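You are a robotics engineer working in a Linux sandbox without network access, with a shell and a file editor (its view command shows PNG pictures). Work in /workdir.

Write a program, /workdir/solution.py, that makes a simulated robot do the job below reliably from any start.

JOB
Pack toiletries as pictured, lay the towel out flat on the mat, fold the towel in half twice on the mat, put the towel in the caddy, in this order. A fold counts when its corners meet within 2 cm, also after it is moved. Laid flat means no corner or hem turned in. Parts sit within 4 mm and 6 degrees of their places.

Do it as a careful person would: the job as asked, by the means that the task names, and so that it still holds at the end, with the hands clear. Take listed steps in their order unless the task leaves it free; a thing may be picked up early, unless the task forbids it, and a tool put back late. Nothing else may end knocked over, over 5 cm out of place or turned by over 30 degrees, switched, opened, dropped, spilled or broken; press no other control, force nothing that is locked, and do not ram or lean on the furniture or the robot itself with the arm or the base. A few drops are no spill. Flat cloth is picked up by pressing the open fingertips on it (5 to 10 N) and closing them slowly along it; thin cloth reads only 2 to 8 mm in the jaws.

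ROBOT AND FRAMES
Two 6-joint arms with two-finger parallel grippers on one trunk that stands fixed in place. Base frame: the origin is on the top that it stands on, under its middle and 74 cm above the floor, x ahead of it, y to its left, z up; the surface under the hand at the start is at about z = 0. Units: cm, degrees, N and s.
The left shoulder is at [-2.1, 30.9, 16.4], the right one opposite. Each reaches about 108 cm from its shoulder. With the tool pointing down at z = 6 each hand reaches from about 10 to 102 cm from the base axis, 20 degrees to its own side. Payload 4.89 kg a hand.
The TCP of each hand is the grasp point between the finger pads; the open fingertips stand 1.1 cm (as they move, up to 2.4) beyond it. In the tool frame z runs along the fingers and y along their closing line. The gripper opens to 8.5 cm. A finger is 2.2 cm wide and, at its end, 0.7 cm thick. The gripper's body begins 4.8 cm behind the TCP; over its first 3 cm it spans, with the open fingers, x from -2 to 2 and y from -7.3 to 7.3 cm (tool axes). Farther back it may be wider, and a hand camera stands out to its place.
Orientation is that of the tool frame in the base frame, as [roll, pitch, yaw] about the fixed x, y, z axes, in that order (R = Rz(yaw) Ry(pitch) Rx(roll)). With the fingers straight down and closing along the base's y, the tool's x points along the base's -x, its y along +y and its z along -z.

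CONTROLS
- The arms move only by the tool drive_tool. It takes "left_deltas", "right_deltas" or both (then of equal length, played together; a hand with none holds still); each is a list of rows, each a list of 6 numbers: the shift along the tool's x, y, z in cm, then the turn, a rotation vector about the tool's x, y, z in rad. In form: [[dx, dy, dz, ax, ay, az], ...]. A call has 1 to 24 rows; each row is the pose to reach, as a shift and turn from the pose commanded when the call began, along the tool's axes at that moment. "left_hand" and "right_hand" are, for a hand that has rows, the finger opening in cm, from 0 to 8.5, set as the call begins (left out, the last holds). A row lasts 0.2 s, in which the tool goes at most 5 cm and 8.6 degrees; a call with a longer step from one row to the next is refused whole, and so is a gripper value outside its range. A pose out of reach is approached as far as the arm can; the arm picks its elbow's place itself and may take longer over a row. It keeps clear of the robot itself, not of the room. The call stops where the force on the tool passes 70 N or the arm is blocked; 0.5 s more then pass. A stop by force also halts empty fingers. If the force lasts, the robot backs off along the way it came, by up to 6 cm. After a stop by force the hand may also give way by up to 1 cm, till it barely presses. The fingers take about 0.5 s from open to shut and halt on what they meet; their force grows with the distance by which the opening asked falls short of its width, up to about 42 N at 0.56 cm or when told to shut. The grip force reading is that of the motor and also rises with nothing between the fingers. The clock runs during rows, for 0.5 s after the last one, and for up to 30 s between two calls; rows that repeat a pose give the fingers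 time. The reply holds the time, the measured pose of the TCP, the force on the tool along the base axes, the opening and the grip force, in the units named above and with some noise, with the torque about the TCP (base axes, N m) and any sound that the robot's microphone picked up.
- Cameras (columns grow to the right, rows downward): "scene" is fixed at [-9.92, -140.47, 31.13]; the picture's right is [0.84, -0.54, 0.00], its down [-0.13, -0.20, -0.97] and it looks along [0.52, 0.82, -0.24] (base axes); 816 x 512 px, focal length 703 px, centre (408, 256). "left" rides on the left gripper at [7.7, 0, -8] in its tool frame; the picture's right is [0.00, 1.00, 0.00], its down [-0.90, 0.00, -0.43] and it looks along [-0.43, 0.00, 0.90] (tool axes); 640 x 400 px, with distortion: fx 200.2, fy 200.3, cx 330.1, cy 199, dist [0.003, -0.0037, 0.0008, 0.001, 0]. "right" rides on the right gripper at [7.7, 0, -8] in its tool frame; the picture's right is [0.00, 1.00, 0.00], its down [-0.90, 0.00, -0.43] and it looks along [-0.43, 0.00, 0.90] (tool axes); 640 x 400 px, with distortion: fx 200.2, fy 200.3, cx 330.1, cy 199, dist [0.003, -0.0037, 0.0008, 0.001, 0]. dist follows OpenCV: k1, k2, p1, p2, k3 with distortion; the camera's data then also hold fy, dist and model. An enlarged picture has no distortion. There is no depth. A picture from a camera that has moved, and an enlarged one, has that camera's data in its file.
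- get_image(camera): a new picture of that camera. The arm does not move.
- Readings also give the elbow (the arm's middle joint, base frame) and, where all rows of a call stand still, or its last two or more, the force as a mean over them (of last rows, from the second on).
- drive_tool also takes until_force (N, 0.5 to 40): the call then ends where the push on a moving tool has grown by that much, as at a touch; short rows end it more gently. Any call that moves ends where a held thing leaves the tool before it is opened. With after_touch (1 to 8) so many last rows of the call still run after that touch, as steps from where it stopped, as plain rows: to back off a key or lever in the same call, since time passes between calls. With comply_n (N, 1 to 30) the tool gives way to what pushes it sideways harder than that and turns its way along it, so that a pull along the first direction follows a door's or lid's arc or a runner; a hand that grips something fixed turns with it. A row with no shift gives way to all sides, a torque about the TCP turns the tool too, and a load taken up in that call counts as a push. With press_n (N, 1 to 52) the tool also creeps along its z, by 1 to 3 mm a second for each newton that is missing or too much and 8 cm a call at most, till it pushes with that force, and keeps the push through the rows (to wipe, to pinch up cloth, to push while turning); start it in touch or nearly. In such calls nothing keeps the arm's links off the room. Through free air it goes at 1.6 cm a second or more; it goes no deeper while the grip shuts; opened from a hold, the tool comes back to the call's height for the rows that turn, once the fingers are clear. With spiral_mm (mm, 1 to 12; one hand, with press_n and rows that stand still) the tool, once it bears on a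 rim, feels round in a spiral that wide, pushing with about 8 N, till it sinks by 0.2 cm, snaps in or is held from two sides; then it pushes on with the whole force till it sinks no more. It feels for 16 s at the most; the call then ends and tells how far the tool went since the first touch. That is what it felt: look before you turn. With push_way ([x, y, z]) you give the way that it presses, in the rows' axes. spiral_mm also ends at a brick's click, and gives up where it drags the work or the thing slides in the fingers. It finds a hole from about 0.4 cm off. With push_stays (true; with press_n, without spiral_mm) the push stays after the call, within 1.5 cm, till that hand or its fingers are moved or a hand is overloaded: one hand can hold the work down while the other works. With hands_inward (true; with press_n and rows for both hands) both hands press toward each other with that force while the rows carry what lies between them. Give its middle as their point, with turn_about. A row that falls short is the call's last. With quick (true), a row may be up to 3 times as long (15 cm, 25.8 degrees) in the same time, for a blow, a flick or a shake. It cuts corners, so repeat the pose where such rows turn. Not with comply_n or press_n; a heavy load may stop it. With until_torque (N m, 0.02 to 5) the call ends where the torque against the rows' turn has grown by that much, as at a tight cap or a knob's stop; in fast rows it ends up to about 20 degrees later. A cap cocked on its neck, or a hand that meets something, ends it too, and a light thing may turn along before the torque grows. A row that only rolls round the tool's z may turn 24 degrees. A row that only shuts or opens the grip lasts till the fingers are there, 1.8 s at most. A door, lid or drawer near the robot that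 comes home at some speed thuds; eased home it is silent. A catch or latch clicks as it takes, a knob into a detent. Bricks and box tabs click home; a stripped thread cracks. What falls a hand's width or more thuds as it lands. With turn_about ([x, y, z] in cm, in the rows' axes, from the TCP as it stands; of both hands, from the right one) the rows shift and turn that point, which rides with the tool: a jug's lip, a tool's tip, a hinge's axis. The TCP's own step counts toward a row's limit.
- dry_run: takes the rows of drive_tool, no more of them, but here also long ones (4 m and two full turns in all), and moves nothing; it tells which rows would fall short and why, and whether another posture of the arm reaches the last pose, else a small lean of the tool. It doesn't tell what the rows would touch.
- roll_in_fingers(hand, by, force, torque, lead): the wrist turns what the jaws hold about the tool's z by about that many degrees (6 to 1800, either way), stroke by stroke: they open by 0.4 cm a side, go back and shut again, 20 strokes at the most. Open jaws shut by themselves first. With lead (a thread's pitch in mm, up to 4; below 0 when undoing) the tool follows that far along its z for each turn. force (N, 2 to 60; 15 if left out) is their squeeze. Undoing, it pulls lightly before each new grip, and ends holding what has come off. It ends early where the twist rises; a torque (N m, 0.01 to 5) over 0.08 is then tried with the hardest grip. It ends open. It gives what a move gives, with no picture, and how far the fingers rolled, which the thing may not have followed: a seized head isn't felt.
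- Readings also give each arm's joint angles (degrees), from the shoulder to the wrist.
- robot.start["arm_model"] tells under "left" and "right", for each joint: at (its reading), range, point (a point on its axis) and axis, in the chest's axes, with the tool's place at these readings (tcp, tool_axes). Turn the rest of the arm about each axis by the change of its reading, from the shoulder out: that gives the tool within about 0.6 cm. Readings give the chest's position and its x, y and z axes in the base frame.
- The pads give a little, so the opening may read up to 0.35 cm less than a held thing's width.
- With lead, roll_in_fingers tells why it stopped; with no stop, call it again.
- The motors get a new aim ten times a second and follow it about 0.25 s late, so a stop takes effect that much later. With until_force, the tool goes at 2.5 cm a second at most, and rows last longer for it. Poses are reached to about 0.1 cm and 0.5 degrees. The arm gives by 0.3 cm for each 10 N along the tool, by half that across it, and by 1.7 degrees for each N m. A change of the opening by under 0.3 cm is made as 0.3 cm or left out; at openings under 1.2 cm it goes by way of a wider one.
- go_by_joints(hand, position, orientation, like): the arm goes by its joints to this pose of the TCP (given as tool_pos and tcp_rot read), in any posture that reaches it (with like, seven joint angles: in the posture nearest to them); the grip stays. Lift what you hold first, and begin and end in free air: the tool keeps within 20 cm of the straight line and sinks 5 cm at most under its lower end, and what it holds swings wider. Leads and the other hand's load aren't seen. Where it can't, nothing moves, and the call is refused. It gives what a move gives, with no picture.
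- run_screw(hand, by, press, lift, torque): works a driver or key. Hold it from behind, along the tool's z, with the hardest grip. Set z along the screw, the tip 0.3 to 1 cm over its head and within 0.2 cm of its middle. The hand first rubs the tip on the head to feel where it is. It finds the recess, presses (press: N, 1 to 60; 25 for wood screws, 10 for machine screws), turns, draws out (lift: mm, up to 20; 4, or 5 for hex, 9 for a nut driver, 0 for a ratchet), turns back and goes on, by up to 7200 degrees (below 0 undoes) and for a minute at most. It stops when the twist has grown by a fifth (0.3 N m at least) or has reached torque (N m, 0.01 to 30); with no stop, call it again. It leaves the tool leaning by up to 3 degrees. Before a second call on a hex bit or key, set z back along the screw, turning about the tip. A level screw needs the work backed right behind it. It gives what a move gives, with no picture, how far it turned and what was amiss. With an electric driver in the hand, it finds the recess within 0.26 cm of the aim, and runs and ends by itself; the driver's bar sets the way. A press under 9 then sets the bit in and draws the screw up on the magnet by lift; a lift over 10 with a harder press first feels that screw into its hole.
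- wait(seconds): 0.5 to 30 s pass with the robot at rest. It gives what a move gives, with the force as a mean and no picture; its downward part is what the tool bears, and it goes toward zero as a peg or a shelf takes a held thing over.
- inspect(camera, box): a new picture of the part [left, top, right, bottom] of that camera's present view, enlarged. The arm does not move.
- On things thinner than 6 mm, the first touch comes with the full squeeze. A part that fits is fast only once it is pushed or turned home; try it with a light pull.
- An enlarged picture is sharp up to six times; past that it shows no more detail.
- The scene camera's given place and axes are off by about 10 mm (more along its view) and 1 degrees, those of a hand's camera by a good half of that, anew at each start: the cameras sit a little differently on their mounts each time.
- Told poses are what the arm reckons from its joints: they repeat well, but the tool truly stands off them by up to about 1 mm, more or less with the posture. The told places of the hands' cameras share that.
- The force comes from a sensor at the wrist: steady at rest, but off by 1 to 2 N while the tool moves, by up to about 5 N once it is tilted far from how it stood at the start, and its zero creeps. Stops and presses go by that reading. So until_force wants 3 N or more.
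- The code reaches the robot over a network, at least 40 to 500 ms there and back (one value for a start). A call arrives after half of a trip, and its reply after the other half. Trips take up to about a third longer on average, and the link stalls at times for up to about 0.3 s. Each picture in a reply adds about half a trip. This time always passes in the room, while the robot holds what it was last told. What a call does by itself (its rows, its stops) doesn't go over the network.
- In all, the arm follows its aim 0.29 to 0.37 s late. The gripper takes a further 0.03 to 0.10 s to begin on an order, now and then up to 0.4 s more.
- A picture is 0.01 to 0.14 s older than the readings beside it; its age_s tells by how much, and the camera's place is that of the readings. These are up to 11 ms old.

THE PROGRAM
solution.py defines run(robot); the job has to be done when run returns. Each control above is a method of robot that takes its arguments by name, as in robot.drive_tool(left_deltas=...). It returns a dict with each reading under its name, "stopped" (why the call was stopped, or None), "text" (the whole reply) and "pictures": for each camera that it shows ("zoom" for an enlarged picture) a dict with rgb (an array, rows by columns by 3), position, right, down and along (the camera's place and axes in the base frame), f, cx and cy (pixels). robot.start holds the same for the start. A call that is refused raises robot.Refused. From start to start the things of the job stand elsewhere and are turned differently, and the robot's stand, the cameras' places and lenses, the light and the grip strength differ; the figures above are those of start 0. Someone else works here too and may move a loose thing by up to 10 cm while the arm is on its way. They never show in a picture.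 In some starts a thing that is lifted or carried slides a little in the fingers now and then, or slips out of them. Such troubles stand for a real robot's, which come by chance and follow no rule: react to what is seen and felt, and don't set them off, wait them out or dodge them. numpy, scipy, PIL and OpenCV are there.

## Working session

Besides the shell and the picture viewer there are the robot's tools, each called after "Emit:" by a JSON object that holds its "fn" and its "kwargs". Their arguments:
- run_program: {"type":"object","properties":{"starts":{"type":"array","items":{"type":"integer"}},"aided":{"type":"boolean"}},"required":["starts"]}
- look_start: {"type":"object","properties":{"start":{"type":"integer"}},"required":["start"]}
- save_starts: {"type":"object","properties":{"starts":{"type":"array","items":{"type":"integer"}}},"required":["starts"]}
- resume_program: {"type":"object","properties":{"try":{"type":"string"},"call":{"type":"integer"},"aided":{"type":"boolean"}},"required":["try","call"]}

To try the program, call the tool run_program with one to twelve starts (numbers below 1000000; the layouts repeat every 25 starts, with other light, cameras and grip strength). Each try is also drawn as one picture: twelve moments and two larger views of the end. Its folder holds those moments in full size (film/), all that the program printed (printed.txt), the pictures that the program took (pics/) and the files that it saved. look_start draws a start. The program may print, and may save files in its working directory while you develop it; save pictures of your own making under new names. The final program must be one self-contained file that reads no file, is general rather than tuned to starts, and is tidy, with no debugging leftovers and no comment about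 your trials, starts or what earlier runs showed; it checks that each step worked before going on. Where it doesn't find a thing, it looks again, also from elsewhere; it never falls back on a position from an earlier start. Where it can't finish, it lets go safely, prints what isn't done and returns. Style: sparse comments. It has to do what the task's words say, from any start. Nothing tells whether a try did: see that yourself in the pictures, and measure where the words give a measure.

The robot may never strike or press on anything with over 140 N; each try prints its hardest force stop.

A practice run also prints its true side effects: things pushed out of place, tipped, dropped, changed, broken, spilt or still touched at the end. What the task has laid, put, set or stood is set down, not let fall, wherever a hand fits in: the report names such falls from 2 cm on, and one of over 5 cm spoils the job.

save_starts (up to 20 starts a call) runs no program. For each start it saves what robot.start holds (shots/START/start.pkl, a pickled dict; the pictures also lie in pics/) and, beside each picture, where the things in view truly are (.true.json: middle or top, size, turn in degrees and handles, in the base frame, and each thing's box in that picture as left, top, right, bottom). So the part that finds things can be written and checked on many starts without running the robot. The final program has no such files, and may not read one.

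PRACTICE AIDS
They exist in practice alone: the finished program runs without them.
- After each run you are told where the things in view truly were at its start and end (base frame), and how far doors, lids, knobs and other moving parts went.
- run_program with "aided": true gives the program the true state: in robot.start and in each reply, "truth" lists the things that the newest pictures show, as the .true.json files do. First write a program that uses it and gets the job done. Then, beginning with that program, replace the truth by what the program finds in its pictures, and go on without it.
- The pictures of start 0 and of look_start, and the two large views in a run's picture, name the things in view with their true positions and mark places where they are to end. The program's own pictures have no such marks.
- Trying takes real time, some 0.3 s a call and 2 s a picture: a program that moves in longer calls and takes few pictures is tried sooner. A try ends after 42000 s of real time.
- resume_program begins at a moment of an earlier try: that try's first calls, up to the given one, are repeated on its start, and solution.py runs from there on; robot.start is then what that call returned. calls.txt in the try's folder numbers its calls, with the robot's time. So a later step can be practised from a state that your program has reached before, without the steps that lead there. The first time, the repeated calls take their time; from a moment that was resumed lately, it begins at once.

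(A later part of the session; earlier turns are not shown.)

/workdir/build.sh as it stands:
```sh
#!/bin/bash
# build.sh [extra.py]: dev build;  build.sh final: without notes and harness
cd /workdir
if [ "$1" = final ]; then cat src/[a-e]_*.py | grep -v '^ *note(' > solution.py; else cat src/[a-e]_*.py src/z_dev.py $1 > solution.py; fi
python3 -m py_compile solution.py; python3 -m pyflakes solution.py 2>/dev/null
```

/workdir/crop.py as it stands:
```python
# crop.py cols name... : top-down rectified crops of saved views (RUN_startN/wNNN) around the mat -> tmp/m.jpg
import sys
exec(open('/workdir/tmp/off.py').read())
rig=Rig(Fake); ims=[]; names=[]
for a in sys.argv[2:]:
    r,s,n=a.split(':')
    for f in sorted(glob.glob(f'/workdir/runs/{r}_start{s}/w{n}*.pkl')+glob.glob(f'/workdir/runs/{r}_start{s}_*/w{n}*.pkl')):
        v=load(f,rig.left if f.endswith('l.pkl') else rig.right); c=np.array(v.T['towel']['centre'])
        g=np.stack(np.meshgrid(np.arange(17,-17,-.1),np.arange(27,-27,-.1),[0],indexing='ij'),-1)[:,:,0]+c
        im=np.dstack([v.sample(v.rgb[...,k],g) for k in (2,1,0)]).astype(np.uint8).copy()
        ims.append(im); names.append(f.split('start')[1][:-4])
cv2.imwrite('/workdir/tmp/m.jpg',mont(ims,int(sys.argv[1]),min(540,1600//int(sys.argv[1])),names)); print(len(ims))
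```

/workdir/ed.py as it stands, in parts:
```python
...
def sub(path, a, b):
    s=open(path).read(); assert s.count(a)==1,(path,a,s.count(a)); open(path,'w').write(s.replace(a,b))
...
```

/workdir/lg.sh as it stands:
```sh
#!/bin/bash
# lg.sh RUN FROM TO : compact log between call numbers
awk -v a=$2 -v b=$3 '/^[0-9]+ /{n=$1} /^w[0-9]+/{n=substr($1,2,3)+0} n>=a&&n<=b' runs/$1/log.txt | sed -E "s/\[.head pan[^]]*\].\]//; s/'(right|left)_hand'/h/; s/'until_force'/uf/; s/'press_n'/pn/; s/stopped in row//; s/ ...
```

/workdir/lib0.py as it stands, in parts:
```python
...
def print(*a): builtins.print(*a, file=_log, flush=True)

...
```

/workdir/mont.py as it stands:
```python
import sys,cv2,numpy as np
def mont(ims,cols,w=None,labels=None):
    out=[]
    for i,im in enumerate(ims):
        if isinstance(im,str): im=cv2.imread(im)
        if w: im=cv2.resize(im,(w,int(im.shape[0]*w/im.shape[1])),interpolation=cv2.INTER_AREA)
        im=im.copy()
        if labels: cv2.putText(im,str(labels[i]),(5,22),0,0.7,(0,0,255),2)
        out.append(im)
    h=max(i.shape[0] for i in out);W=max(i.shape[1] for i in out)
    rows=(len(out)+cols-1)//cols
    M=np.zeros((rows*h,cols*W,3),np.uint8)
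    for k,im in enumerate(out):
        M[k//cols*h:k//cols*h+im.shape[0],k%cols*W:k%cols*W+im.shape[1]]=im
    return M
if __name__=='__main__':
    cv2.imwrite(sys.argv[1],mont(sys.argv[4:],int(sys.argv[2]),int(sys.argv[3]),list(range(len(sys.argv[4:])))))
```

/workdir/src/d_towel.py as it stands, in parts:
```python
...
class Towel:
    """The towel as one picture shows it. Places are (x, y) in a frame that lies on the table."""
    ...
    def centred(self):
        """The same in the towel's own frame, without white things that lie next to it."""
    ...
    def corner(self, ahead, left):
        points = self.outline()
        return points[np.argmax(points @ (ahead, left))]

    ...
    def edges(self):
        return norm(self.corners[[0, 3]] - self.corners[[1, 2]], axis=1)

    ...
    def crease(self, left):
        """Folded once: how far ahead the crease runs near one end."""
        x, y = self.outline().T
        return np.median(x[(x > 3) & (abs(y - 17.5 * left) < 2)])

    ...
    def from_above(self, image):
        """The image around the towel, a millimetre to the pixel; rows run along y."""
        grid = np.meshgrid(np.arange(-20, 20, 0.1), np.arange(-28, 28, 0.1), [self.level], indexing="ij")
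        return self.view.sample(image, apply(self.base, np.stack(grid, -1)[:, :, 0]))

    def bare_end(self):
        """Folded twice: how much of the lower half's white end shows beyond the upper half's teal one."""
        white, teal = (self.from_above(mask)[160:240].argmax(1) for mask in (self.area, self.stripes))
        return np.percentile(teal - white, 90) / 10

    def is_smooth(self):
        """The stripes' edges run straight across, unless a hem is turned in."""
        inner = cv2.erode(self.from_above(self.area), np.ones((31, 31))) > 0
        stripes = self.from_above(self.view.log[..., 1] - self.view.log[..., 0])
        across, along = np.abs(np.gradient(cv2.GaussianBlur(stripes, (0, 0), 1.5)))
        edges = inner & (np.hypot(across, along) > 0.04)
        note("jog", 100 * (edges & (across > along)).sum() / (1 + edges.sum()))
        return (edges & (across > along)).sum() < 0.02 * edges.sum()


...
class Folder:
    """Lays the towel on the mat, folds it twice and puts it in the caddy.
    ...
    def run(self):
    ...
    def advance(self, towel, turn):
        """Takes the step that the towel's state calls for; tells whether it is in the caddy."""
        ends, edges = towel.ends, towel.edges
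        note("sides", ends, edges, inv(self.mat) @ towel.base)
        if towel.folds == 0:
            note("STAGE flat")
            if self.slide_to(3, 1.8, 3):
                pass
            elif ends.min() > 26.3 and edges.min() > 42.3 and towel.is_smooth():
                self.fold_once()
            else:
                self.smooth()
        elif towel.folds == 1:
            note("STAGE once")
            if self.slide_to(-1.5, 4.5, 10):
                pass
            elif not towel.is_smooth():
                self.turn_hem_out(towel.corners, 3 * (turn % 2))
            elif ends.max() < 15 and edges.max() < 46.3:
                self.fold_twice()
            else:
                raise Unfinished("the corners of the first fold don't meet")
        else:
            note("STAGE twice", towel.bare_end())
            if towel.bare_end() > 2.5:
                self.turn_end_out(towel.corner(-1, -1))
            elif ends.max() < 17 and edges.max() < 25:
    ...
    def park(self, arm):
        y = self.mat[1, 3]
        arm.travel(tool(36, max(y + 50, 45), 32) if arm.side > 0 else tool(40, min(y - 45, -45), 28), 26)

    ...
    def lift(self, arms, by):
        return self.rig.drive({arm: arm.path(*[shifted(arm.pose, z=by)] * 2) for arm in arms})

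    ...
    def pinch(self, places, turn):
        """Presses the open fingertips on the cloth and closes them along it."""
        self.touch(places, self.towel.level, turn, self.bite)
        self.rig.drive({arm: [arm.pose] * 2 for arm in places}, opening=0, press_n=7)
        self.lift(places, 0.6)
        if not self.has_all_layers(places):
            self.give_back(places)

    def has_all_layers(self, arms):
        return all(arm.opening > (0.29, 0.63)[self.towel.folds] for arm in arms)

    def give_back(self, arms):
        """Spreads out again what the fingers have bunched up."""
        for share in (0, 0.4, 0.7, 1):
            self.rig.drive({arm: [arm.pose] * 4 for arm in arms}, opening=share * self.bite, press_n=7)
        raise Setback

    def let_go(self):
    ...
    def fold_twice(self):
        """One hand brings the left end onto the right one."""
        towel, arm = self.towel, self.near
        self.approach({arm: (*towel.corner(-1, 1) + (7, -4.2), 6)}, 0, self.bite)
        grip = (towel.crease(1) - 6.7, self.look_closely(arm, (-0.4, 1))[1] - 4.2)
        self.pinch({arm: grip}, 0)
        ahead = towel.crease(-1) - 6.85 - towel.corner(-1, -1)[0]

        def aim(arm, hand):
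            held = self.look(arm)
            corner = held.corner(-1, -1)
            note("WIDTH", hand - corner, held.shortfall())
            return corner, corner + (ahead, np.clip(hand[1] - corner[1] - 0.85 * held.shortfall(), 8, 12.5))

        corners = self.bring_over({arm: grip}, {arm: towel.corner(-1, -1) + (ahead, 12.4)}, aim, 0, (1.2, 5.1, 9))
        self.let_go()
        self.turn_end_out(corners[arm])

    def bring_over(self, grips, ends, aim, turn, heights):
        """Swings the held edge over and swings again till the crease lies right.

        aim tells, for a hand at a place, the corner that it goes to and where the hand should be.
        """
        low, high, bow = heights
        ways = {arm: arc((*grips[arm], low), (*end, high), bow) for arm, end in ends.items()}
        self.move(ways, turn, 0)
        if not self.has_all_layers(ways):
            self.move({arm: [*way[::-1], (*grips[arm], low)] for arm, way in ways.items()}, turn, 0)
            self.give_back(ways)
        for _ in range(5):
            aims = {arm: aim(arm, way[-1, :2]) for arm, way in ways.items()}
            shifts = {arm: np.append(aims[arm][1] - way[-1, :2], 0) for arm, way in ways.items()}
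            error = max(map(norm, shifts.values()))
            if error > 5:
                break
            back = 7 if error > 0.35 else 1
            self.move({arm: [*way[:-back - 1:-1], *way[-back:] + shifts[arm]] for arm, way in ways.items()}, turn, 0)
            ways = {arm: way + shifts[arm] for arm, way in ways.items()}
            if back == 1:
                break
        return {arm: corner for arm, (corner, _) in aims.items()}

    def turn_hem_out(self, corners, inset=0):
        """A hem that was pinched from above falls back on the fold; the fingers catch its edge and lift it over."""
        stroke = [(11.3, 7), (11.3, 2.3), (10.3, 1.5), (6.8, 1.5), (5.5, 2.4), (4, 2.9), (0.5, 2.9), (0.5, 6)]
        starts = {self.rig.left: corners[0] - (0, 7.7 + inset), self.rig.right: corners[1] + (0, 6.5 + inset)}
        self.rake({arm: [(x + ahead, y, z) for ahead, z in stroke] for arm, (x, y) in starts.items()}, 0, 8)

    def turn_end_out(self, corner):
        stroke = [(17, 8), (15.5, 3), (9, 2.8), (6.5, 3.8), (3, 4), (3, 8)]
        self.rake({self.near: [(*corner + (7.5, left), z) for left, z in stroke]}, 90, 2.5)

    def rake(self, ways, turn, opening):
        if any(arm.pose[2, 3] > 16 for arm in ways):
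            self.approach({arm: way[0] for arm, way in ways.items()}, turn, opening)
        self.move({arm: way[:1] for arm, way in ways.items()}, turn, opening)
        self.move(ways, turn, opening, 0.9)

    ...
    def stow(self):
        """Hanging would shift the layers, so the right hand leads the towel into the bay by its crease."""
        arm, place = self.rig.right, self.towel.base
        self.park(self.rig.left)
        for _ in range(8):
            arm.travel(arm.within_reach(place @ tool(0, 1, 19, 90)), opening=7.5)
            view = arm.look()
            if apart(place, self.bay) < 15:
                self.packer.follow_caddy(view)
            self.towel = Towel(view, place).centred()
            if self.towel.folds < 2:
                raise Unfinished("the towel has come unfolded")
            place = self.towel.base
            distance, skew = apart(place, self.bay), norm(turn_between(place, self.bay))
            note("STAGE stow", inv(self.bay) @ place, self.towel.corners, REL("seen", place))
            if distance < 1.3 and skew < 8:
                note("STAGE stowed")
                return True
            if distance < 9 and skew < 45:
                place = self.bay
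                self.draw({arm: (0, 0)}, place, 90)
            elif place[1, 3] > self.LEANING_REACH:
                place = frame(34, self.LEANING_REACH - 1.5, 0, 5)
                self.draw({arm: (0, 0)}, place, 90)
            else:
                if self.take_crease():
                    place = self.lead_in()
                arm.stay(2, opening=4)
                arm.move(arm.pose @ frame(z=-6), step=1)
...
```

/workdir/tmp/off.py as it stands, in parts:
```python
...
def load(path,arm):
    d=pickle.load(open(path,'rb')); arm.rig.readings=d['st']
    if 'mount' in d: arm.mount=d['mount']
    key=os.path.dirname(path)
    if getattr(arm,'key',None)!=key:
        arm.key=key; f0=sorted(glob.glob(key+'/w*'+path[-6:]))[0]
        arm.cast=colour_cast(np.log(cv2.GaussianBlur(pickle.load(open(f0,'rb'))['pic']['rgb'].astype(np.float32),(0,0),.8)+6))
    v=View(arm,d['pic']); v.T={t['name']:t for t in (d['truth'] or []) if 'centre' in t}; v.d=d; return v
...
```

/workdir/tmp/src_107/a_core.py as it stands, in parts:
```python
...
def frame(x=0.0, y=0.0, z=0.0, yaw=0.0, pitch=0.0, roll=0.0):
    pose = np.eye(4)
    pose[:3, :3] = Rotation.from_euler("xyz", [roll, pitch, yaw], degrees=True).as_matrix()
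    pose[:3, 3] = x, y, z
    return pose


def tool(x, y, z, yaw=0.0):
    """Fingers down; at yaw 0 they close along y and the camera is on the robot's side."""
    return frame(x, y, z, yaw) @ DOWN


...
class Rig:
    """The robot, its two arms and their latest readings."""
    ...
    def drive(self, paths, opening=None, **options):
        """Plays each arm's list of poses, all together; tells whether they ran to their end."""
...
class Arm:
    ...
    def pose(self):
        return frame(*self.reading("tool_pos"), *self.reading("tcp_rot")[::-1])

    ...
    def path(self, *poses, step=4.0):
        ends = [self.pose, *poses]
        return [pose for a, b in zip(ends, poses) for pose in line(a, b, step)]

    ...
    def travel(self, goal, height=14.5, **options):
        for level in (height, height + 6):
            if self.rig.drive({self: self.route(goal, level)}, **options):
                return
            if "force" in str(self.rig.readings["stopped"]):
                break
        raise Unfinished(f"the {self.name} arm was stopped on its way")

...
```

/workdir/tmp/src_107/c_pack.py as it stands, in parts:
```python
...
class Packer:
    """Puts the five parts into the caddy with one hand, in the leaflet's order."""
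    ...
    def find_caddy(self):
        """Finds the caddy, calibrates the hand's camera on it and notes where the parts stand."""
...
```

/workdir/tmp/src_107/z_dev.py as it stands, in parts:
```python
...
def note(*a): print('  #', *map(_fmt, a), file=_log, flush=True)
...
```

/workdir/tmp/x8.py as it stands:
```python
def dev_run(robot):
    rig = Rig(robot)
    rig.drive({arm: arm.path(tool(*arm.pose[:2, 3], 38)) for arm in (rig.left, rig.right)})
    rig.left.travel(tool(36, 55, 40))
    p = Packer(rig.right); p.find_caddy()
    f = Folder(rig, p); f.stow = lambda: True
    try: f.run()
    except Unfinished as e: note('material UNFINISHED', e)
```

```bash
cd /workdir && cat ed.py && cat > tmp/e.py <<'E'
from ed import *
sub(T,'''    def is_smooth(self):
        """The stripes' edges run straight across, unless a hem is turned in."""
''','''    def tuck(self):
        """How far left a hem or corner is turned in, if any is: there the stripes' edges don't run straight."""
''')
sub(T,'''        return (edges & (across > along)).sum() < 0.02 * edges.sum()
''','''        _, jogs = np.nonzero(edges & (across > along))
        return np.median(jogs) / 10 - 28 if len(jogs) > 0.02 * edges.sum() else None
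''')
sub(T,'''        ends, edges = towel.ends, towel.edges
        note("sides", ends, edges,''','''        ends, edges, tuck = towel.ends, towel.edges, towel.tuck()
        note("sides", ends, edges, tuck,''')
sub(T,"and towel.is_smooth():","and tuck is None:")
sub(T,'''            elif not towel.is_smooth():
                self.turn_hem_out(towel.corners, 3 * (turn % 2))
''','''            elif tuck is not None and abs(tuck) > 11:
                self.spread_corner(self.rig.left if tuck > 0 else self.rig.right)
            elif tuck is not None:
                self.turn_hem_out(towel.corners, 3 * (turn % 2))
''')
sub(T,"towel.crease(-1) - 6.85","towel.crease(-1) - 6.93")
sub(T,'''        if not self.has_all_layers(places):
            self.give_back(places)
''','''        if not self.has_all_layers(places):
            self.spread(places, self.bite)
            raise Setback
''')
sub(T,'''    def give_back(self, arms):
        """Spreads out again what the fingers have bunched up."""
        for share in (0, 0.4, 0.7, 1):
            self.rig.drive({arm: [arm.pose] * 4 for arm in arms}, opening=share * self.bite, press_n=7)
        raise Setback
''','''    def spread(self, arms, opening):
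        """Undoes a pinch: the fingertips open while they press on the cloth."""
        for share in (0, 0.4, 0.7, 1):
            self.rig.drive({arm: [arm.pose] * 4 for arm in arms}, opening=share * opening, press_n=7)
''')
sub(T,'''            self.give_back(ways)
''','''            self.spread(ways, self.bite)
            raise Setback
''')
sub(T,'''    def turn_end_out(self, corner):
''','''    def spread_corner(self, arm):
        """A pinch may leave a kink that no stroke opens; it is spread from behind, toward the corner."""
        x, y = self.towel.corner(-1, arm.side) + (6, -4.5 * arm.side)
        self.rake({arm: [(x + 3, y, 6), (x + 3, y, 2.2), (x, y, 1.9), (x, y, 1.3)]}, 125, 0)
        self.spread([arm], 5.5)
        self.lift([arm], 5)

    def turn_end_out(self, corner):
''')
sub(T,'''        arm, place = self.rig.right, self.towel.base
''','''        arm, place, settled = self.rig.right, self.towel.base, False
''')
sub(T,'''            if distance < 1.3 and skew < 8:
''','''            if settled and distance < 1.3 and skew < 8:
''')
sub(T,'''                place = self.bay
''','''                place, settled = self.bay, True
''')
E
PYTHONPATH=. python3 tmp/e.py; grep -n "is_smooth\|give_back" src/*.py; ./build.sh tmp/x8.py
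```

```text
A,V,P,T,R=['/workdir/src/'+n+'.py' for n in ('a_core','b_vision','c_pack','d_towel','e_run')]
def sub(path, a, b):
    s=open(path).read(); assert s.count(a)==1,(path,a,s.count(a)); open(path,'w').write(s.replace(a,b))
def between(path, a, b, new):
    s=open(path).read(); i=s.index(a); j=s.index(b,i) if b else len(s); open(path,'w').write(s[:i]+new+s[j:])
```

Emit:
{"fn": "resume_program", "kwargs": {"try": "113_start411", "call": 54, "aided": true}}

```text
start 411: the program ran to its end; ended at 259 s after 53 calls; force stops 0; side effects: none; picture: runs/118_start411/film.png
truly, at the start (base frame, cm): caddy middle [36.2, -41.9, 1.6], turned -91.0 degrees; soap dish middle [31.5, -18.5, 1.3], turned -90.0 degrees; pink soap middle [40.0, -18.5, 1.6], turned -85.0 degrees; travel shampoo middle [46.0, -26.6, 5.1], turned 0.0 degrees; soap dish lid middle [48.3, -18.5, 1.5], turned -90.0 degrees; shampoo cap middle [35.0, -26.6, 1.3], turned 90.0 degrees; towel middle [39.2, 30.2, 0.4], its own corners [[28.7, 53.8, 0.6], [22.9, 10.6, 0.4], [50.3, 7.0, 0.4], [54.8, 50.3, 0.9]], 100% lying open; mat top [38.5, 17.0, 0.2], turned -90.0 degrees; caddy top [31.5, -41.9, 0.4], turned -91.0 degrees; caddy leaflet middle [64.6, -32.0, 13.3], turned -90.0 degrees; white toiletry tray middle [40.0, -21.0, 0.6], turned -90.0 degrees
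truly, at the end (base frame, cm): caddy middle [36.2, -41.9, 1.6], turned -91.0 degrees; soap dish middle [31.5, -18.5, 1.3], turned -90.0 degrees; pink soap middle [40.0, -18.5, 1.6], turned -85.0 degrees; travel shampoo middle [46.0, -26.6, 5.1], turned 0.0 degrees; soap dish lid middle [48.3, -18.5, 1.5], turned -90.0 degrees; shampoo cap middle [35.0, -26.6, 1.3], turned 90.0 degrees; towel middle [35.5, 9.0, 1.4], its own corners [[30.0, -1.2, 2.4], [29.5, -1.4, 0.4], [29.3, -1.8, 1.2], [29.8, -2.3, 1.8]], 28% lying open; mat top [38.5, 17.0, 0.2], turned -90.0 degrees; caddy top [31.5, -41.9, 0.4], turned -91.0 degrees; caddy leaflet middle [64.6, -32.0, 13.3], turned -90.0 degrees; white toiletry tray middle [40.0, -21.0, 0.6], turned -90.0 degrees; mosquito trap middle [47.0, 54.8, 6.8], turned -90.0 degrees
```

```bash
cd /workdir && python3 s2.py 118; grep "sides\|jog" runs/118*/log.txt
```

```text
411: @22 once (4.8 -2.1)(-0.2 -0.4) @33 once (-0.9 -1.8)(-0.2 -0.4) p1.12 @52 twice (0.5 0.2)(-0.2 -0.4)(0.3 -0.9) =1.1 t3.3
  # jog 4.50
  # sides [12.28 13.94] [44.55 44.91] 16.20 [-2.71  0.94  0.    1.37]
  # jog 0.00
  # sides [12.4 14. ] [44.62 44.83] None [-2.71  0.97  0.    1.52]
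  # jog 1.43
  # sides [13.73 13.12] [21.75 20.79] None [-2.83 -8.52  0.    3.75]
```

```bash
cd /workdir && cat > tmp/e.py <<'E'
from ed import *
sub(T,'''        x, y = self.towel.corner(-1, arm.side) + (6, -4.5 * arm.side)
''','''        x, y = self.towel.corner(-1, arm.side) + (6, -4.5 * arm.side)
        if arm is self.far:
            self.park(self.near)
''')
E
PYTHONPATH=. python3 tmp/e.py; cat > tmp/x9.py <<'E'
def dev_run(robot):
    rig = Rig(robot)
    rig.drive({arm: arm.path(tool(*arm.pose[:2, 3], 38)) for arm in (rig.left, rig.right)})
    rig.left.travel(tool(36, 55, 40))
    p = Packer(rig.right); p.find_caddy()
    f = Folder(rig, p)
    plain, forced = Towel.tuck, [15, -15]
    Towel.tuck = lambda t: forced.pop() if t.folds == 1 and forced else plain(t)
    try: f.run()
    except Unfinished as e: note('material UNFINISHED', e)
E
./build.sh tmp/x9.py; cat tmp/drop.py
```

```text
_place = Packer.place
_dropped = set()
def _drop(self, part, held):
    if part in _dropped: return _place(self, part, held)
    _dropped.add(part)
    rng = np.random.default_rng(int(abs(self.arm.mount[0, 3]) * 1e5) + len(_dropped))
    if part in (BOTTLE, CAP) and rng.random() < 0.5: return _place(self, part, held)
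    arm = self.arm
    above = max(self.CARRY_HEIGHT, part.seat[2] + 2.2) - part.seat[2]
    self.carry(part, held, self.caddy @ frame(2.7, 2, self.CARRY_HEIGHT, -90), self.CARRY_HEIGHT)
    self.follow_caddy(arm.look())
    goal = self.seat(part) @ inv(held)
    expect(arm.move(at_height(arm.pose, goal[2, 3] + above), shifted(goal, z=above), step=1.6))
    h = rng.uniform(2, above) if part is not CAP else 1.3; d = rng.normal(0, {CAP: 0.03, BOTTLE: 0.2}.get(part, 0.6), 2)
    arm.move(shifted(goal, *d, h), step=0.5, until_force=5)
    note('TAG', f'[{part.name} h{h:.1f}]')
    arm.stay(opening=part.grip_width + 0.8)
    raise Setback
Packer.place = _drop
Folder.stow = lambda self: True
Packer.check = lambda self: None
```

Emit:
{"fn": "run_program", "kwargs": {"starts": [300,302,322,319], "aided": true}}

```text
start 300: the program ran to its end; ended at 323 s after 133 calls; force stops 0; side effects: none; picture: runs/119_start300/film.png
truly, at the start (base frame, cm): caddy middle [29.4, -91.4, 1.6], turned -90.0 degrees; soap dish middle [29.2, -68.5, 1.3], turned -92.0 degrees; pink soap middle [37.7, -68.8, 1.6], turned -87.0 degrees; travel shampoo middle [43.5, -77.0, 5.1], turned -2.0 degrees; soap dish lid middle [46.0, -69.0, 1.5], turned -92.0 degrees; shampoo cap middle [32.5, -76.7, 1.3], turned 88.0 degrees; towel middle [33.1, -20.3, 0.4], its own corners [[21.3, 3.8, 0.3], [17.3, -40.1, 0.5], [44.6, -43.6, 0.4], [48.3, -0.3, 0.3]], 100% lying open; mat top [38.5, -33.0, 0.2], turned -90.0 degrees; caddy top [24.7, -91.4, 0.4], turned -90.0 degrees; mosquito trap middle [47.0, 4.5, 6.8], turned -90.0 degrees; white toiletry tray middle [37.7, -71.3, 0.6], turned -92.0 degrees; emergency lantern middle [47.3, 16.4, 7.5], turned -90.0 degrees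; green lead middle [32.0, 13.8, 0.2]; yellow lead middle [22.5, 10.3, 0.2]; wifi router middle [48.1, 27.8, 7.3], turned -90.0 degrees; caddy leaflet middle [64.6, -82.0, 13.3], turned -90.0 degrees
truly, at the end (base frame, cm): caddy middle [29.3, -91.4, 1.6], turned -90.0 degrees; soap dish middle [29.2, -68.7, 1.3], turned -91.0 degrees; pink soap middle [37.7, -68.8, 1.6], turned -87.0 degrees; travel shampoo middle [43.5, -77.0, 5.1], turned -2.0 degrees; soap dish lid middle [46.0, -69.0, 1.5], turned -92.0 degrees; shampoo cap middle [32.3, -78.0, 1.3], turned 123.0 degrees; towel middle [25.2, -91.6, 1.7], its own corners [[16.1, -83.4, 2.1], [15.7, -84.7, 0.7], [15.0, -84.5, 1.2], [15.1, -84.9, 1.8]], 27% lying open; mat top [38.5, -33.0, 0.2], turned -90.0 degrees; caddy top [24.6, -91.4, 0.4], turned -90.0 degrees; white toiletry tray middle [37.7, -71.3, 0.6], turned -92.0 degrees; charging chart middle [63.9, 39.0, 18.7], turned -90.0 degrees; battery pack middle [47.1, 61.2, 6.9], turned -90.0 degrees; wifi router middle [48.1, 27.8, 7.3], turned -90.0 degrees; green small plug middle [34.2, 28.5, 0.5], turned 0.0 degrees; green wide plug middle [29.8, 28.7, 0.5], turned 0.0 degrees; yellow small plug middle [24.7, 24.2, 0.6], turned 0.0 degrees

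start 302: the program ran to its end; ended at 345 s after 135 calls; force stops 0; side effects: none; picture: runs/119_start302/film.png
truly, at the start (base frame, cm): caddy middle [32.4, -62.6, 1.6], turned -88.0 degrees; soap dish middle [29.8, -39.4, 1.3], turned -90.0 degrees; pink soap middle [38.3, -39.4, 1.6], turned -85.0 degrees; travel shampoo middle [44.3, -47.5, 5.1], turned 0.0 degrees; soap dish lid middle [46.6, -39.4, 1.5], turned -90.0 degrees; shampoo cap middle [33.3, -47.5, 1.3], turned 90.0 degrees; towel middle [38.0, 10.5, 0.4], its own corners [[29.3, 35.7, 0.7], [20.0, -7.4, 0.4], [46.8, -14.0, 0.4], [54.9, 29.1, 1.0]], 100% lying open; mat top [38.5, -3.0, 0.2], turned -90.0 degrees; caddy top [27.7, -62.7, 0.4], turned -88.0 degrees
truly, at the end (base frame, cm): caddy middle [32.4, -62.6, 1.6], turned -88.0 degrees; soap dish middle [29.7, -39.5, 1.3], turned -90.0 degrees; pink soap middle [38.3, -39.4, 1.6], turned -85.0 degrees; travel shampoo middle [44.3, -47.5, 5.1], turned 0.0 degrees; soap dish lid middle [46.6, -39.4, 1.5], turned -90.0 degrees; shampoo cap middle [33.1, -48.8, 1.3], turned 115.0 degrees; towel middle [27.5, -62.3, 1.6], its own corners [[17.2, -55.8, 2.4], [17.4, -56.0, 0.7], [17.0, -56.0, 1.3], [16.1, -56.8, 1.7]], 27% lying open; mat top [38.5, -3.0, 0.2], turned -90.0 degrees; caddy top [27.7, -62.7, 0.4], turned -88.0 degrees; emergency lantern middle [47.3, 46.4, 7.5], turned -90.0 degrees; white toiletry tray middle [38.3, -41.9, 0.6], turned -90.0 degrees; mosquito trap middle [46.3, 34.7, 6.8], turned -84.0 degrees; wifi router middle [48.1, 57.8, 7.3], turned -90.0 degrees; green lead middle [32.0, 43.8, 0.2]; green small plug middle [34.2, 58.5, 0.5], turned 0.0 degrees; yellow lead middle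 [22.5, 40.3, 0.2]

start 322: the program ran to its end; ended at 336 s after 131 calls; force stops 0; side effects: none; picture: runs/119_start322/film.png
truly, at the start (base frame, cm): caddy middle [33.6, -51.5, 1.6], turned -89.0 degrees; soap dish middle [27.7, -28.7, 1.3], turned -88.0 degrees; pink soap middle [36.2, -28.4, 1.6], turned -83.0 degrees; travel shampoo middle [42.4, -36.4, 5.1], turned 2.0 degrees; soap dish lid middle [44.5, -28.2, 1.5], turned -88.0 degrees; shampoo cap middle [31.4, -36.7, 1.3], turned 92.0 degrees; towel middle [37.8, 19.6, 0.4], its own corners [[24.6, 42.9, 0.8], [23.2, -1.1, 0.4], [50.7, -3.1, 0.4], [50.7, 39.8, 1.3]], 100% lying open; mat top [38.5, 7.0, 0.2], turned -90.0 degrees; caddy top [28.9, -51.6, 0.4], turned -89.0 degrees; caddy leaflet middle [64.6, -42.0, 13.3], turned -90.0 degrees; white toiletry tray middle [36.3, -30.9, 0.6], turned -88.0 degrees
truly, at the end (base frame, cm): caddy middle [33.6, -51.5, 1.6], turned -89.0 degrees; soap dish middle [27.7, -28.7, 1.3], turned -88.0 degrees; pink soap middle [36.2, -28.4, 1.6], turned -83.0 degrees; travel shampoo middle [42.4, -36.4, 5.1], turned 2.0 degrees; soap dish lid middle [44.5, -28.2, 1.5], turned -88.0 degrees; shampoo cap middle [30.8, -38.0, 1.3], turned 101.0 degrees; towel middle [29.3, -51.9, 1.6], its own corners [[18.9, -45.5, 2.4], [19.5, -45.3, 0.7], [19.0, -45.3, 1.3], [18.3, -46.2, 1.8]], 26% lying open; mat top [38.5, 7.0, 0.2], turned -90.0 degrees; caddy top [28.9, -51.6, 0.4], turned -89.0 degrees; emergency lantern middle [47.3, 56.4, 7.5], turned -90.0 degrees; white toiletry tray middle [36.3, -30.9, 0.6], turned -88.0 degrees; wifi router middle [48.1, 67.8, 7.3], turned -90.0 degrees; mosquito trap middle [46.9, 44.6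, 6.8], turned -91.0 degrees; green lead middle [32.0, 53.8, 0.2]; caddy leaflet middle [64.6, -42.0, 13.3], turned -90.0 degrees; charging chart middle [63.9, 79.0, 18.7], turned -90.0 degrees

start 319: the program ran to its end; ended at 338 s after 136 calls; force stops 0; side effects: none; picture: runs/119_start319/film.png
truly, at the start (base frame, cm): caddy middle [36.5, -37.1, 1.6], turned -92.0 degrees; soap dish middle [22.2, -14.2, 1.3], turned -87.0 degrees; pink soap middle [30.7, -13.8, 1.6], turned -82.0 degrees; travel shampoo middle [37.1, -21.6, 5.1], turned 3.0 degrees; soap dish lid middle [39.0, -13.4, 1.5], turned -87.0 degrees; shampoo cap middle [26.1, -22.1, 1.3], turned 93.0 degrees; towel middle [37.0, 34.7, 0.5], its own corners [[17.9, 53.5, 0.3], [27.9, 11.3, 0.4], [54.9, 16.2, 0.4], [44.6, 54.8, 2.0]], 100% lying open; mat top [38.5, 22.0, 0.2], turned -90.0 degrees; caddy top [31.8, -36.9, 0.4], turned -92.0 degrees; caddy leaflet middle [64.6, -27.0, 13.3], turned -90.0 degrees; white toiletry tray middle [30.8, -16.3, 0.6], turned -87.0 degrees; mosquito trap middle [47.0, 59.5, 6.8], turned -90.0 degrees
truly, at the end (base frame, cm): caddy middle [36.5, -37.2, 1.6], turned -92.0 degrees; soap dish middle [22.2, -14.2, 1.3], turned -87.0 degrees; pink soap middle [28.9, -15.3, 1.6], turned -60.0 degrees; travel shampoo middle [38.1, -24.7, 3.5], turned 7.0 degrees; soap dish lid middle [38.7, -15.6, 1.5], turned -84.0 degrees; shampoo cap middle [24.7, -23.2, 1.3], turned 62.0 degrees; towel middle [31.6, -36.9, 1.6], its own corners [[21.8, -29.8, 2.4], [23.2, -28.6, 0.7], [22.6, -28.6, 1.5], [21.6, -30.0, 1.8]], 27% lying open; mat top [38.5, 22.0, 0.2], turned -90.0 degrees; caddy top [31.8, -37.0, 0.4], turned -92.0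 degrees; white toiletry tray middle [30.8, -16.3, 0.6], turned -87.0 degrees; emergency lantern middle [47.3, 71.4, 7.5], turned -90.0 degrees; mosquito trap middle [47.0, 59.5, 6.8], turned -90.0 degrees; green lead middle [32.0, 68.8, 0.2]; caddy leaflet middle [64.6, -27.0, 13.3], turned -90.0 degrees; yellow lead middle [22.5, 65.3, 0.2]; charging chart middle [63.9, 94.0, 18.7], turned -90.0 degrees
```

```bash
cd /workdir && python3 s2.py 119
```

```text
300: f f p0.43 p0.43 @58 once (-0.3 -1.4)(-0.3 -0.5) @69 once (-0.2 -1.4)(-0.4 -0.5) @81 once (-0.2 -1.3)(-0.3 -0.7) p0.76 @106 twice (2.3 11.9)(-0.4 -0.5)(0.1 -0.8) =12.9 t6.3 @132 END (-1.3 0.4)(-0.2 -0.7)(0.2 -0.6) =1.8 t4.0 c1(-13.6 6.7)
302: f f p0.49 p0.49 @57 once (-0.1 -1.5)(0.1 -0.4) @68 once (-0.1 -1.4)(0.0 -0.5) @80 once (0.1 -1.3)(0.0 -0.5) p1.18 @99 twice (-0.1 0.4)(0.0 -0.5)(0.6 -1.2) =1.7 t4.0 @134 END (-0.2 -0.2)(-0.0 -0.4)(0.7 -1.3) =1.5 t3.9 c1(-14.9 6.5)
319: f f p0.48 p0.68 @57 once (-0.1 -1.0)(-0.7 -0.3) @69 once (-0.2 -1.0)(-0.6 -0.3) @80 once (-0.2 -1.0)(-0.7 -0.3) p1.04 @101 twice (0.2 0.4)(-0.6 -0.3)(0.9 -0.7) =1.6 t3.5 @135 END (1.2 -1.4)(-0.0 -0.6)(1.4 -1.6) =2.1 t4.1 c1(-13.3 8.6)
322: f f p0.51 p0.48 @58 once (-0.3 -1.2)(-0.1 -0.7) @70 once (-0.2 -1.2)(-0.2 -0.7) @81 once (-0.2 -1.2)(-0.1 -0.8) p0.8 @102 twice (-0.2 -0.2)(-0.1 -0.8)(0.6 -1.2) =1.3 t3.4 @130 END (0.1 -0.6)(-0.0 -0.6)(0.9 -1.2) =1.5 t4.0 c1(-14.0 6.2)
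```

```bash
cd /workdir && python3 crop.py 3 119:300:107 119:300:110 094:42:182 119:302:100 119:319:102 119:322:103; ./lg.sh 119_start300 86 112 170 | grep -v "^w"; grep -h -B3 "STAGE twice" runs/119*/log.txt | grep "jog\|twice"
```

```text
6
86 touch r t=211.7 p=[36.46,-13.99,2.7] r=[178.4] F=[-0.2,0.6,2.5] o=6.05 g=0.4 {uf: 3.5} STOP row 6 (right hand): touch 
87 pinch r t=214.3 p=[36.52,-14.04,3.22] r=[-180.0,0.7,178.4] F=[0.9,-0.7,7.2] o=0.76 g=38.3 {pn: 7,h: 0.0} 
 = towel [[31.3,-8.3,0.8],[29.1,-50.7,0.4],[28.7,-51.3,1.0],[32.2,-9.5,1.4]] 3.4 0.49
88 lift r t=215.6 p=[36.47,-14.04,3.6] r=[-180.0,0.4,178.4] F=[-0.1,0.2,0.1] o=0.76 g=38.1 
 = towel [[30.7,-8.4,1.0],[29.1,-50.7,0.4],[28.8,-51.3,1.0],[32.0,-9.6,1.6]] 3.7 0.48
89 bring_over r t=220.7 p=[35.95,-41.85,7.48] r=[178.9] F=[0.3,0.0,0.4] o=0.76 g=38.0 
 = towel [[28.5,-38.1,3.5],[29.1,-50.7,0.4],[28.8,-51.3,1.0],[30.1,-38.8,5.7]] 7.7 0.26
 # WIDTH [7. 9.6] -1.29
91 bring_over r t=224.9 p=[35.76,-40.8,7.54] r=[179.9,-0.2,178.9] F=[0.3,0.3,0.8] o=0.73 g=38.0 
 = towel [[28.2,-37.2,3.6],[29.1,-50.7,0.4],[28.8,-51.3,1.0],[29.8,-37.8,5.7]] 7.7 0.27
 # WIDTH [ 6.95 10.63] -0.73
93 bring_over r t=229.1 p=[35.72,-40.12,7.43] r=[178.9] F=[-0.2,0.2,0.4] o=0.73 g=37.6 
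 = towel [[28.1,-36.6,3.6],[29.1,-50.7,0.4],[28.8,-51.3,1.0],[29.8,-37.1,5.5]] 7.6 0.27
 # WIDTH [ 6.83 11.31] -0.50
95 bring_over r t=233.3 p=[35.82,-39.77,7.58] r=[178.8] F=[0.0,0.5,0.2] o=0.73 g=38.4 
 = towel [[28.3,-36.1,3.7],[29.1,-50.7,0.4],[28.8,-51.3,1.0],[30.1,-36.6,5.6]] 7.8 0.27
 # WIDTH [ 6.92 11.69] -0.47
97 bring_over r t=237.5 p=[35.78,-39.27,7.49] r=[178.9] F=[-0.3,0.4,0.9] o=0.73 g=38.5 
 = towel [[28.2,-35.6,3.8],[29.1,-50.7,0.4],[28.8,-51.3,1.0],[30.0,-36.1,5.5]] 7.7 0.27
 # WIDTH [ 6.88 12.1 ] -0.30
99 bring_over r t=239.3 p=[35.73,-39.12,7.5] r=[178.8] F=[-0.1,0.0,0.8] o=0.73 g=37.5 
 = towel [[28.1,-35.5,3.6],[29.1,-50.7,0.4],[28.8,-51.3,1.0],[30.0,-35.9,5.5]] 7.7 0.27
100 let_go l t=240.8 p=[36.15,44.93,31.98] r=[179.8] F=[0.2,-0.6,-0.4] o=4.83 g=0.2 {h: 4.8,'left_hand': 4.8} 
100 let_go r t=240.8 p=[35.73,-39.12,7.5] r=[178.8] F=[-0.4,-0.2,0.5] o=4.83 g=0.1 {h: 4.8,'left_hand': 4.8} 
 = towel [[27.6,-37.2,2.7],[29.1,-50.7,0.4],[28.8,-51.3,1.0],[27.7,-38.9,3.7]] 4.7 0.27
101 lift l t=242.2 p=[36.13,44.95,35.93] r=[179.8] F=[0.3,-0.2,-0.3] o=4.83 g=0.0 
101 lift r t=242.2 p=[35.71,-39.11,11.51] r=[178.8] F=[-0.1,0.2,-0.9] o=4.83 g=0.0 
102 rake r t=245.9 p=[36.54,-34.49,10.25] r=[-179.9,-0.2,-91.2] F=[-0.5,-0.1,0.2] o=2.51 g=0.0 {h: 2.5} 
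103 rake r t=251.6 p=[36.14,-48.37,7.9] r=[180.0,0.2,-91.2] F=[0.2,0.2,-0.2] o=2.51 g=0.0 {h: 2.5} 
 = towel [[29.5,-41.6,2.9],[27.3,-53.5,0.4],[26.9,-54.0,1.0],[27.6,-54.2,3.1]] 5.7 0.27
104 rake r t=253.3 p=[36.11,-48.45,10.28] r=[179.9,0.2,-91.2] F=[-0.1,0.6,-0.2] o=2.51 g=0.0 
 = towel [[29.6,-41.6,2.9],[27.3,-53.5,0.4],[26.9,-54.0,1.0],[27.4,-54.3,1.6]] 6.3 0.27
105 park l t=255.1 p=[35.99,45.0,32.01] r=[179.8] F=[0.0,0.1,0.2] o=4.83 g=0.1 
106 overview r t=259.4 p=[41.57,-28.75,28.02] r=[180.0] F=[-0.4,0.3,0.3] o=8.53 g=0.2 {h: 8.5} 
 # jog 4.30
 # sides [13.27 12.94] [21.96 20.57] -2.85 [ -2.75 -11.88 0. -9.87]
 # STAGE twice 1.80
108 park l t=261.5 p=[35.99,45.0,32.01] r=[-179.7] F=[0.2,0.4,0.2] o=4.83 g=0.0 
109 stow r t=265.4 p=[35.79,-43.68,18.99] r=[-100.8] F=[0.2,0.8,0.6] o=7.53 g=0.1 {h: 7.5} 
 # REL seen (0.1 12.1)(-0.3 -0.6)(0.2 -0.8) =12.9 c1 [ -6.6 -10.1 0.4] z0 2.9 top 6.3
 # STAGE stow [-46.71 10.45 0. 80.32] [[ -6.76 11.51] [ -6.52 -10.74] [ 6.52 -10.93] [ 6.76 10.16]] 
111 take_crease r t=270.2 p=[37.88,-31.62,6.33] r=[134.7,0.0,-10.0] F=[-3.4,-1.3,-0.9] o=6.05 g=0.2 {h: 6.0} 
112 take_crease r t=274.3 p=[37.22,-36.21,4.04] r=[135.2,0.2,-10.0] F=[-3.7,0.0,-0.9] o=6.05 g=0.0 
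  # jog 4.30
  # STAGE twice 1.80
  # jog 0.00
  # STAGE twice 1.00
  # jog 0.51
  # STAGE twice 1.30
  # jog 0.59
  # STAGE twice 0.50
```

View /workdir/tmp/m.jpg

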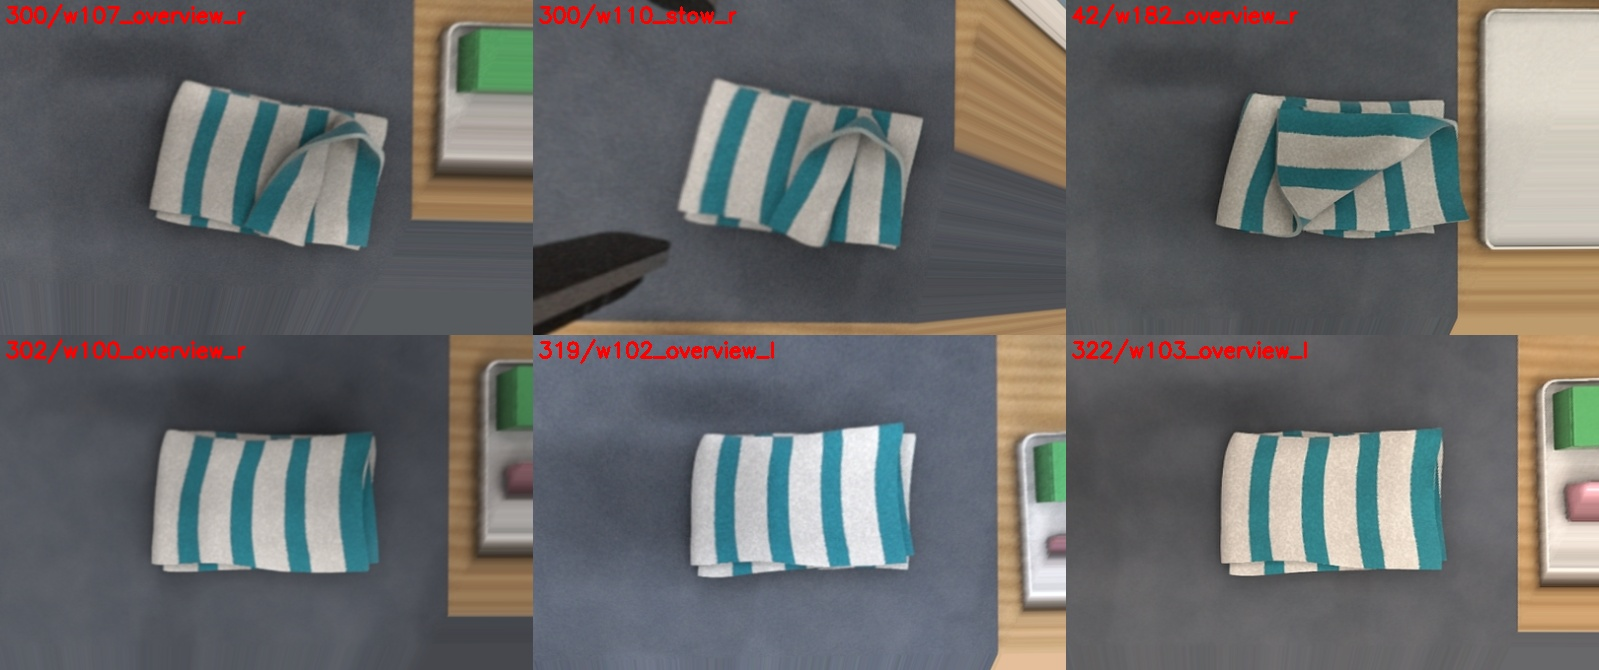

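```bash
cd /workdir && cat tmp/off.py | head -30; cat > tmp/k5.py <<'E'
import sys,re
exec(open('/workdir/tmp/off.py').read())
rig=Rig(Fake); out=[]
got=[]
def note(*a):
    if a[0]=='jog': got.append(a[1])
for d in sorted(glob.glob('/workdir/runs/*_start*')):
    if int(d.split('/')[-1][:3])<74: continue
    try: L=open(d+'/log.txt').read().split('\n')
    except: continue
    w=None; mat=None
    for l in L:
        if l.startswith('w'): w=l
        m=re.match(r'  # mat \[(.*)\]',l)
        if m: v=list(map(float,m.group(1).split())); mat=frame(*v)
        if 'STAGE twice' in l:
            try:
                v=load(f'{d}/{w}.pkl',rig.left if w.endswith('l') else rig.right)
                t=Towel(v,mat).centred(); t.tuck(); out.append((round(float(got[-1]),2),round(float(t.bare_end()),1),d.split('/')[-1],w[:4]))
            except Exception as e: pass
out.sort(); print(len(out),out[len(out)//2]); print(*out[-14:],sep='\n')
E
python3 tmp/k5.py
```

```text
import pickle,glob,time,sys,os
sys.path.insert(0,'/workdir')
for f in sorted(glob.glob('/workdir/src/[a-e]_*.py')): exec(compile(open(f).read(),f,'exec'))
from mont import mont
np.set_printoptions(precision=2,suppress=True,linewidth=200)
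NAMES={CADDY:'caddy',DISH:'soap dish',SOAP:'pink soap',LID:'soap dish lid',BOTTLE:'travel shampoo',CAP:'shampoo cap'}
class Fake: start={}
def load(path,arm):
    d=pickle.load(open(path,'rb')); arm.rig.readings=d['st']
    if 'mount' in d: arm.mount=d['mount']
    key=os.path.dirname(path)
    if getattr(arm,'key',None)!=key:
        arm.key=key; f0=sorted(glob.glob(key+'/w*'+path[-6:]))[0]
        arm.cast=colour_cast(np.log(cv2.GaussianBlur(pickle.load(open(f0,'rb'))['pic']['rgb'].astype(np.float32),(0,0),.8)+6))
    v=View(arm,d['pic']); v.T={t['name']:t for t in (d['truth'] or []) if 'centre' in t}; v.d=d; return v
def tpose(T,th):
    t=T[NAMES[th]]; return frame(*t['centre'][:2],t['foot_top_z'][0],t['yaw']+(90 if th is CADDY else 0))
def err(a,b): return np.r_[spot(a)-spot(b),wrap(heading(a)-heading(b),180)]
def draw(v,*masks):
    im=v.rgb[...,::-1].astype(np.uint8).copy()
    for m,c in zip(masks,[(0,0,255),(255,255,255),(0,255,255),(255,0,255)]*5):
        cv2.drawContours(im,cv2.findContours(m.astype(np.uint8),cv2.RETR_LIST,cv2.CHAIN_APPROX_NONE)[0],-1,c,1)
    return im
def note(*a): pass
143 (0.69, 0.4, '107_start309', 'w193')
(5.82, 3.6, '074_start16', 'w183')
(7.09, 3.3, '074_start3', 'w179')
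(7.54, 3.8, '074_start12', 'w161')
(7.55, 2.4, '074_start3', 'w133')
(9.41, 2.5, '074_start3', 'w126')
(11.25, 3.8, '074_start12', 'w132')
(13.11, 12.3, '074_start12', 'w106')
(45.22, 6.2, '074_start16', 'w207')
(48.29, 0.5, '094_start42', 'w182')
(53.07, 9.8, '074_start16', 'w196')
(66.52, 8.2, '074_start16', 'w174')
(89.41, 7.4, '074_start16', 'w163')
(92.71, 10.5, '074_start12', 'w113')
(99.97, 14.6, '074_start3', 'w186')
```

```bash
cd /workdir && sed -i 's/<74/<75/; s/out\[-14:\]/out[-12:]/' tmp/k5.py && python3 tmp/k5.py
```

```text
108 (0.57, 0.5, '106_start305', 'w175')
(2.9, 1.4, '113_start321', 'w079')
(2.98, 1.1, '113_start410', 'w079')
(3.2, 1.0, '113_start406', 'w079')
(3.52, 1.2, '103_start54', 'w244')
(3.72, 1.1, '107_start320', 'w182')
(3.94, 0.9, '107_start314', 'w181')
(4.22, 1.8, '101_start30', 'w081')
(4.3, 1.8, '119_start300', 'w107')
(4.35, 1.1, '101_start44', 'w085')
(4.37, 1.1, '101_start37', 'w086')
(4.73, 0.4, '101_start54', 'w086')
(48.29, 0.5, '094_start42', 'w182')
```

```bash
cd /workdir && cat > tmp/k6.py <<'E'
import sys,re
exec(open('/workdir/tmp/off.py').read())
rig=Rig(Fake); data=[]
for d in sorted(glob.glob('/workdir/runs/*_start*')):
    if int(d.split('/')[-1][:3])<75: continue
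    try: L=open(d+'/log.txt').read().split('\n')
    except: continue
    w=None; mat=None
    for l in L:
        if l.startswith('w'): w=l
        m=re.match(r'  # mat \[(.*)\]',l)
        if m: v=list(map(float,m.group(1).split())); mat=frame(*v)
        if 'STAGE twice' in l or 'STAGE once' in l:
            try:
                v=load(f'{d}/{w}.pkl',rig.left if w.endswith('l') else rig.right)
                t=Towel(v,mat).centred()
                data.append((d.split('/')[-1]+w[:4],t.folds,t.from_above(t.area),t.from_above(t.stripes),t.from_above(v.log[...,1]-v.log[...,0]).astype(np.float16)))
            except Exception as e: pass
pickle.dump(data,open('/workdir/tmp/tw.pkl','wb'))
E
python3 tmp/k6.py; cat > tmp/k7.py <<'E'
import pickle,cv2,numpy as np
D=pickle.load(open('/workdir/tmp/tw.pkl','rb'))
def jog(area,g,k,r):
    inner=cv2.erode(area,np.ones(k))>0
    a,b=np.abs(np.gradient(cv2.GaussianBlur(g.astype(np.float32),(0,0),1.5)))
    e=inner&(np.hypot(a,b)>0.04); return 100*(e&(a>r*b)).sum()/(1+e.sum())
for k,r in (((31,31),1),((51,31),1),((51,51),1),((41,41),1),((51,31),.6),((51,51),.6),((51,51),.4)):
    o=sorted((round(float(jog(a,g,k,r)),1),n[:3]+n[9:]) for n,f,a,s,g in D if f==2); print(k,r,o[len(o)//2][0],o[-6:])
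E
python3 tmp/k7.py
```

```text
(31, 31) 1 0.6 [(4.2, '10130w081'), (4.3, '10144w085'), (4.3, '119300w107'), (4.4, '10137w086'), (4.7, '10154w086'), (48.3, '09442w182')]
(51, 31) 1 0.0 [(0.0, '119319w102'), (0.0, '119322w103'), (0.2, '10154w086'), (0.6, '07733w195'), (4.5, '119300w107'), (52.7, '09442w182')]
(51, 51) 1 0.0 [(0.0, '118411w053'), (0.0, '119302w100'), (0.0, '119319w102'), (0.0, '119322w103'), (2.0, '119300w107'), (62.0, '09442w182')]
(41, 41) 1 0.0 [(0.8, '10144w085'), (0.9, '107320w182'), (1.0, '10130w081'), (2.4, '10154w086'), (2.5, '119300w107'), (50.6, '09442w182')]
(51, 31) 0.6 0.0 [(0.1, '113321w079'), (0.2, '10144w085'), (0.3, '10154w086'), (1.0, '07733w195'), (8.6, '119300w107'), (54.3, '09442w182')]
(51, 51) 0.6 0.0 [(0.1, '106311w188'), (0.1, '113321w079'), (0.1, '113406w079'), (0.2, '10144w085'), (6.8, '119300w107'), (63.7, '09442w182')]
(51, 51) 0.4 0.0 [(0.5, '113406w079'), (0.7, '106311w188'), (0.9, '10144w085'), (1.1, '107313w191'), (13.7, '119300w107'), (66.9, '09442w182')]
```

```bash
cd /workdir && cat >> tmp/k7.py <<'E'
print()
for k,r in (((31,31),1),((31,31),.6),((51,31),1),((51,31),.6)):
    o=sorted((round(float(jog(a,g,k,r)),1),n[:3]+n[9:]) for n,f,a,s,g in D if f==1); print(k,r,[x for x in o if not x[1].startswith('113411')][-4:],[x[0] for x in o if x[1].startswith('113411')])
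E
python3 tmp/k7.py | tail -4
```

```text
(31, 31) 1 [(0.0, '119322w082'), (0.1, '09438w159'), (0.1, '09538w077'), (4.5, '118411w023')] [3.2, 3.7, 4.3, 4.4, 4.5, 6.3, 8.6, 8.9, 9.4, 9.5, 12.0, 12.1]
(31, 31) 0.6 [(0.0, '119322w082'), (0.1, '09438w159'), (0.1, '09538w077'), (5.2, '118411w023')] [4.2, 4.3, 5.0, 5.2, 5.9, 8.3, 10.7, 11.2, 11.2, 11.8, 14.9, 15.9]
(51, 31) 1 [(0.0, '119322w059'), (0.0, '119322w071'), (0.0, '119322w082'), (3.3, '118411w023')] [2.9, 2.9, 3.0, 3.2, 3.3, 5.5, 8.8, 9.1, 9.2, 9.6, 9.7, 10.9]
(51, 31) 0.6 [(0.0, '119322w059'), (0.0, '119322w071'), (0.0, '119322w082'), (3.8, '118411w023')] [3.2, 3.3, 3.7, 3.9, 4.0, 6.4, 10.6, 11.3, 11.5, 11.6, 12.5, 12.5]
```

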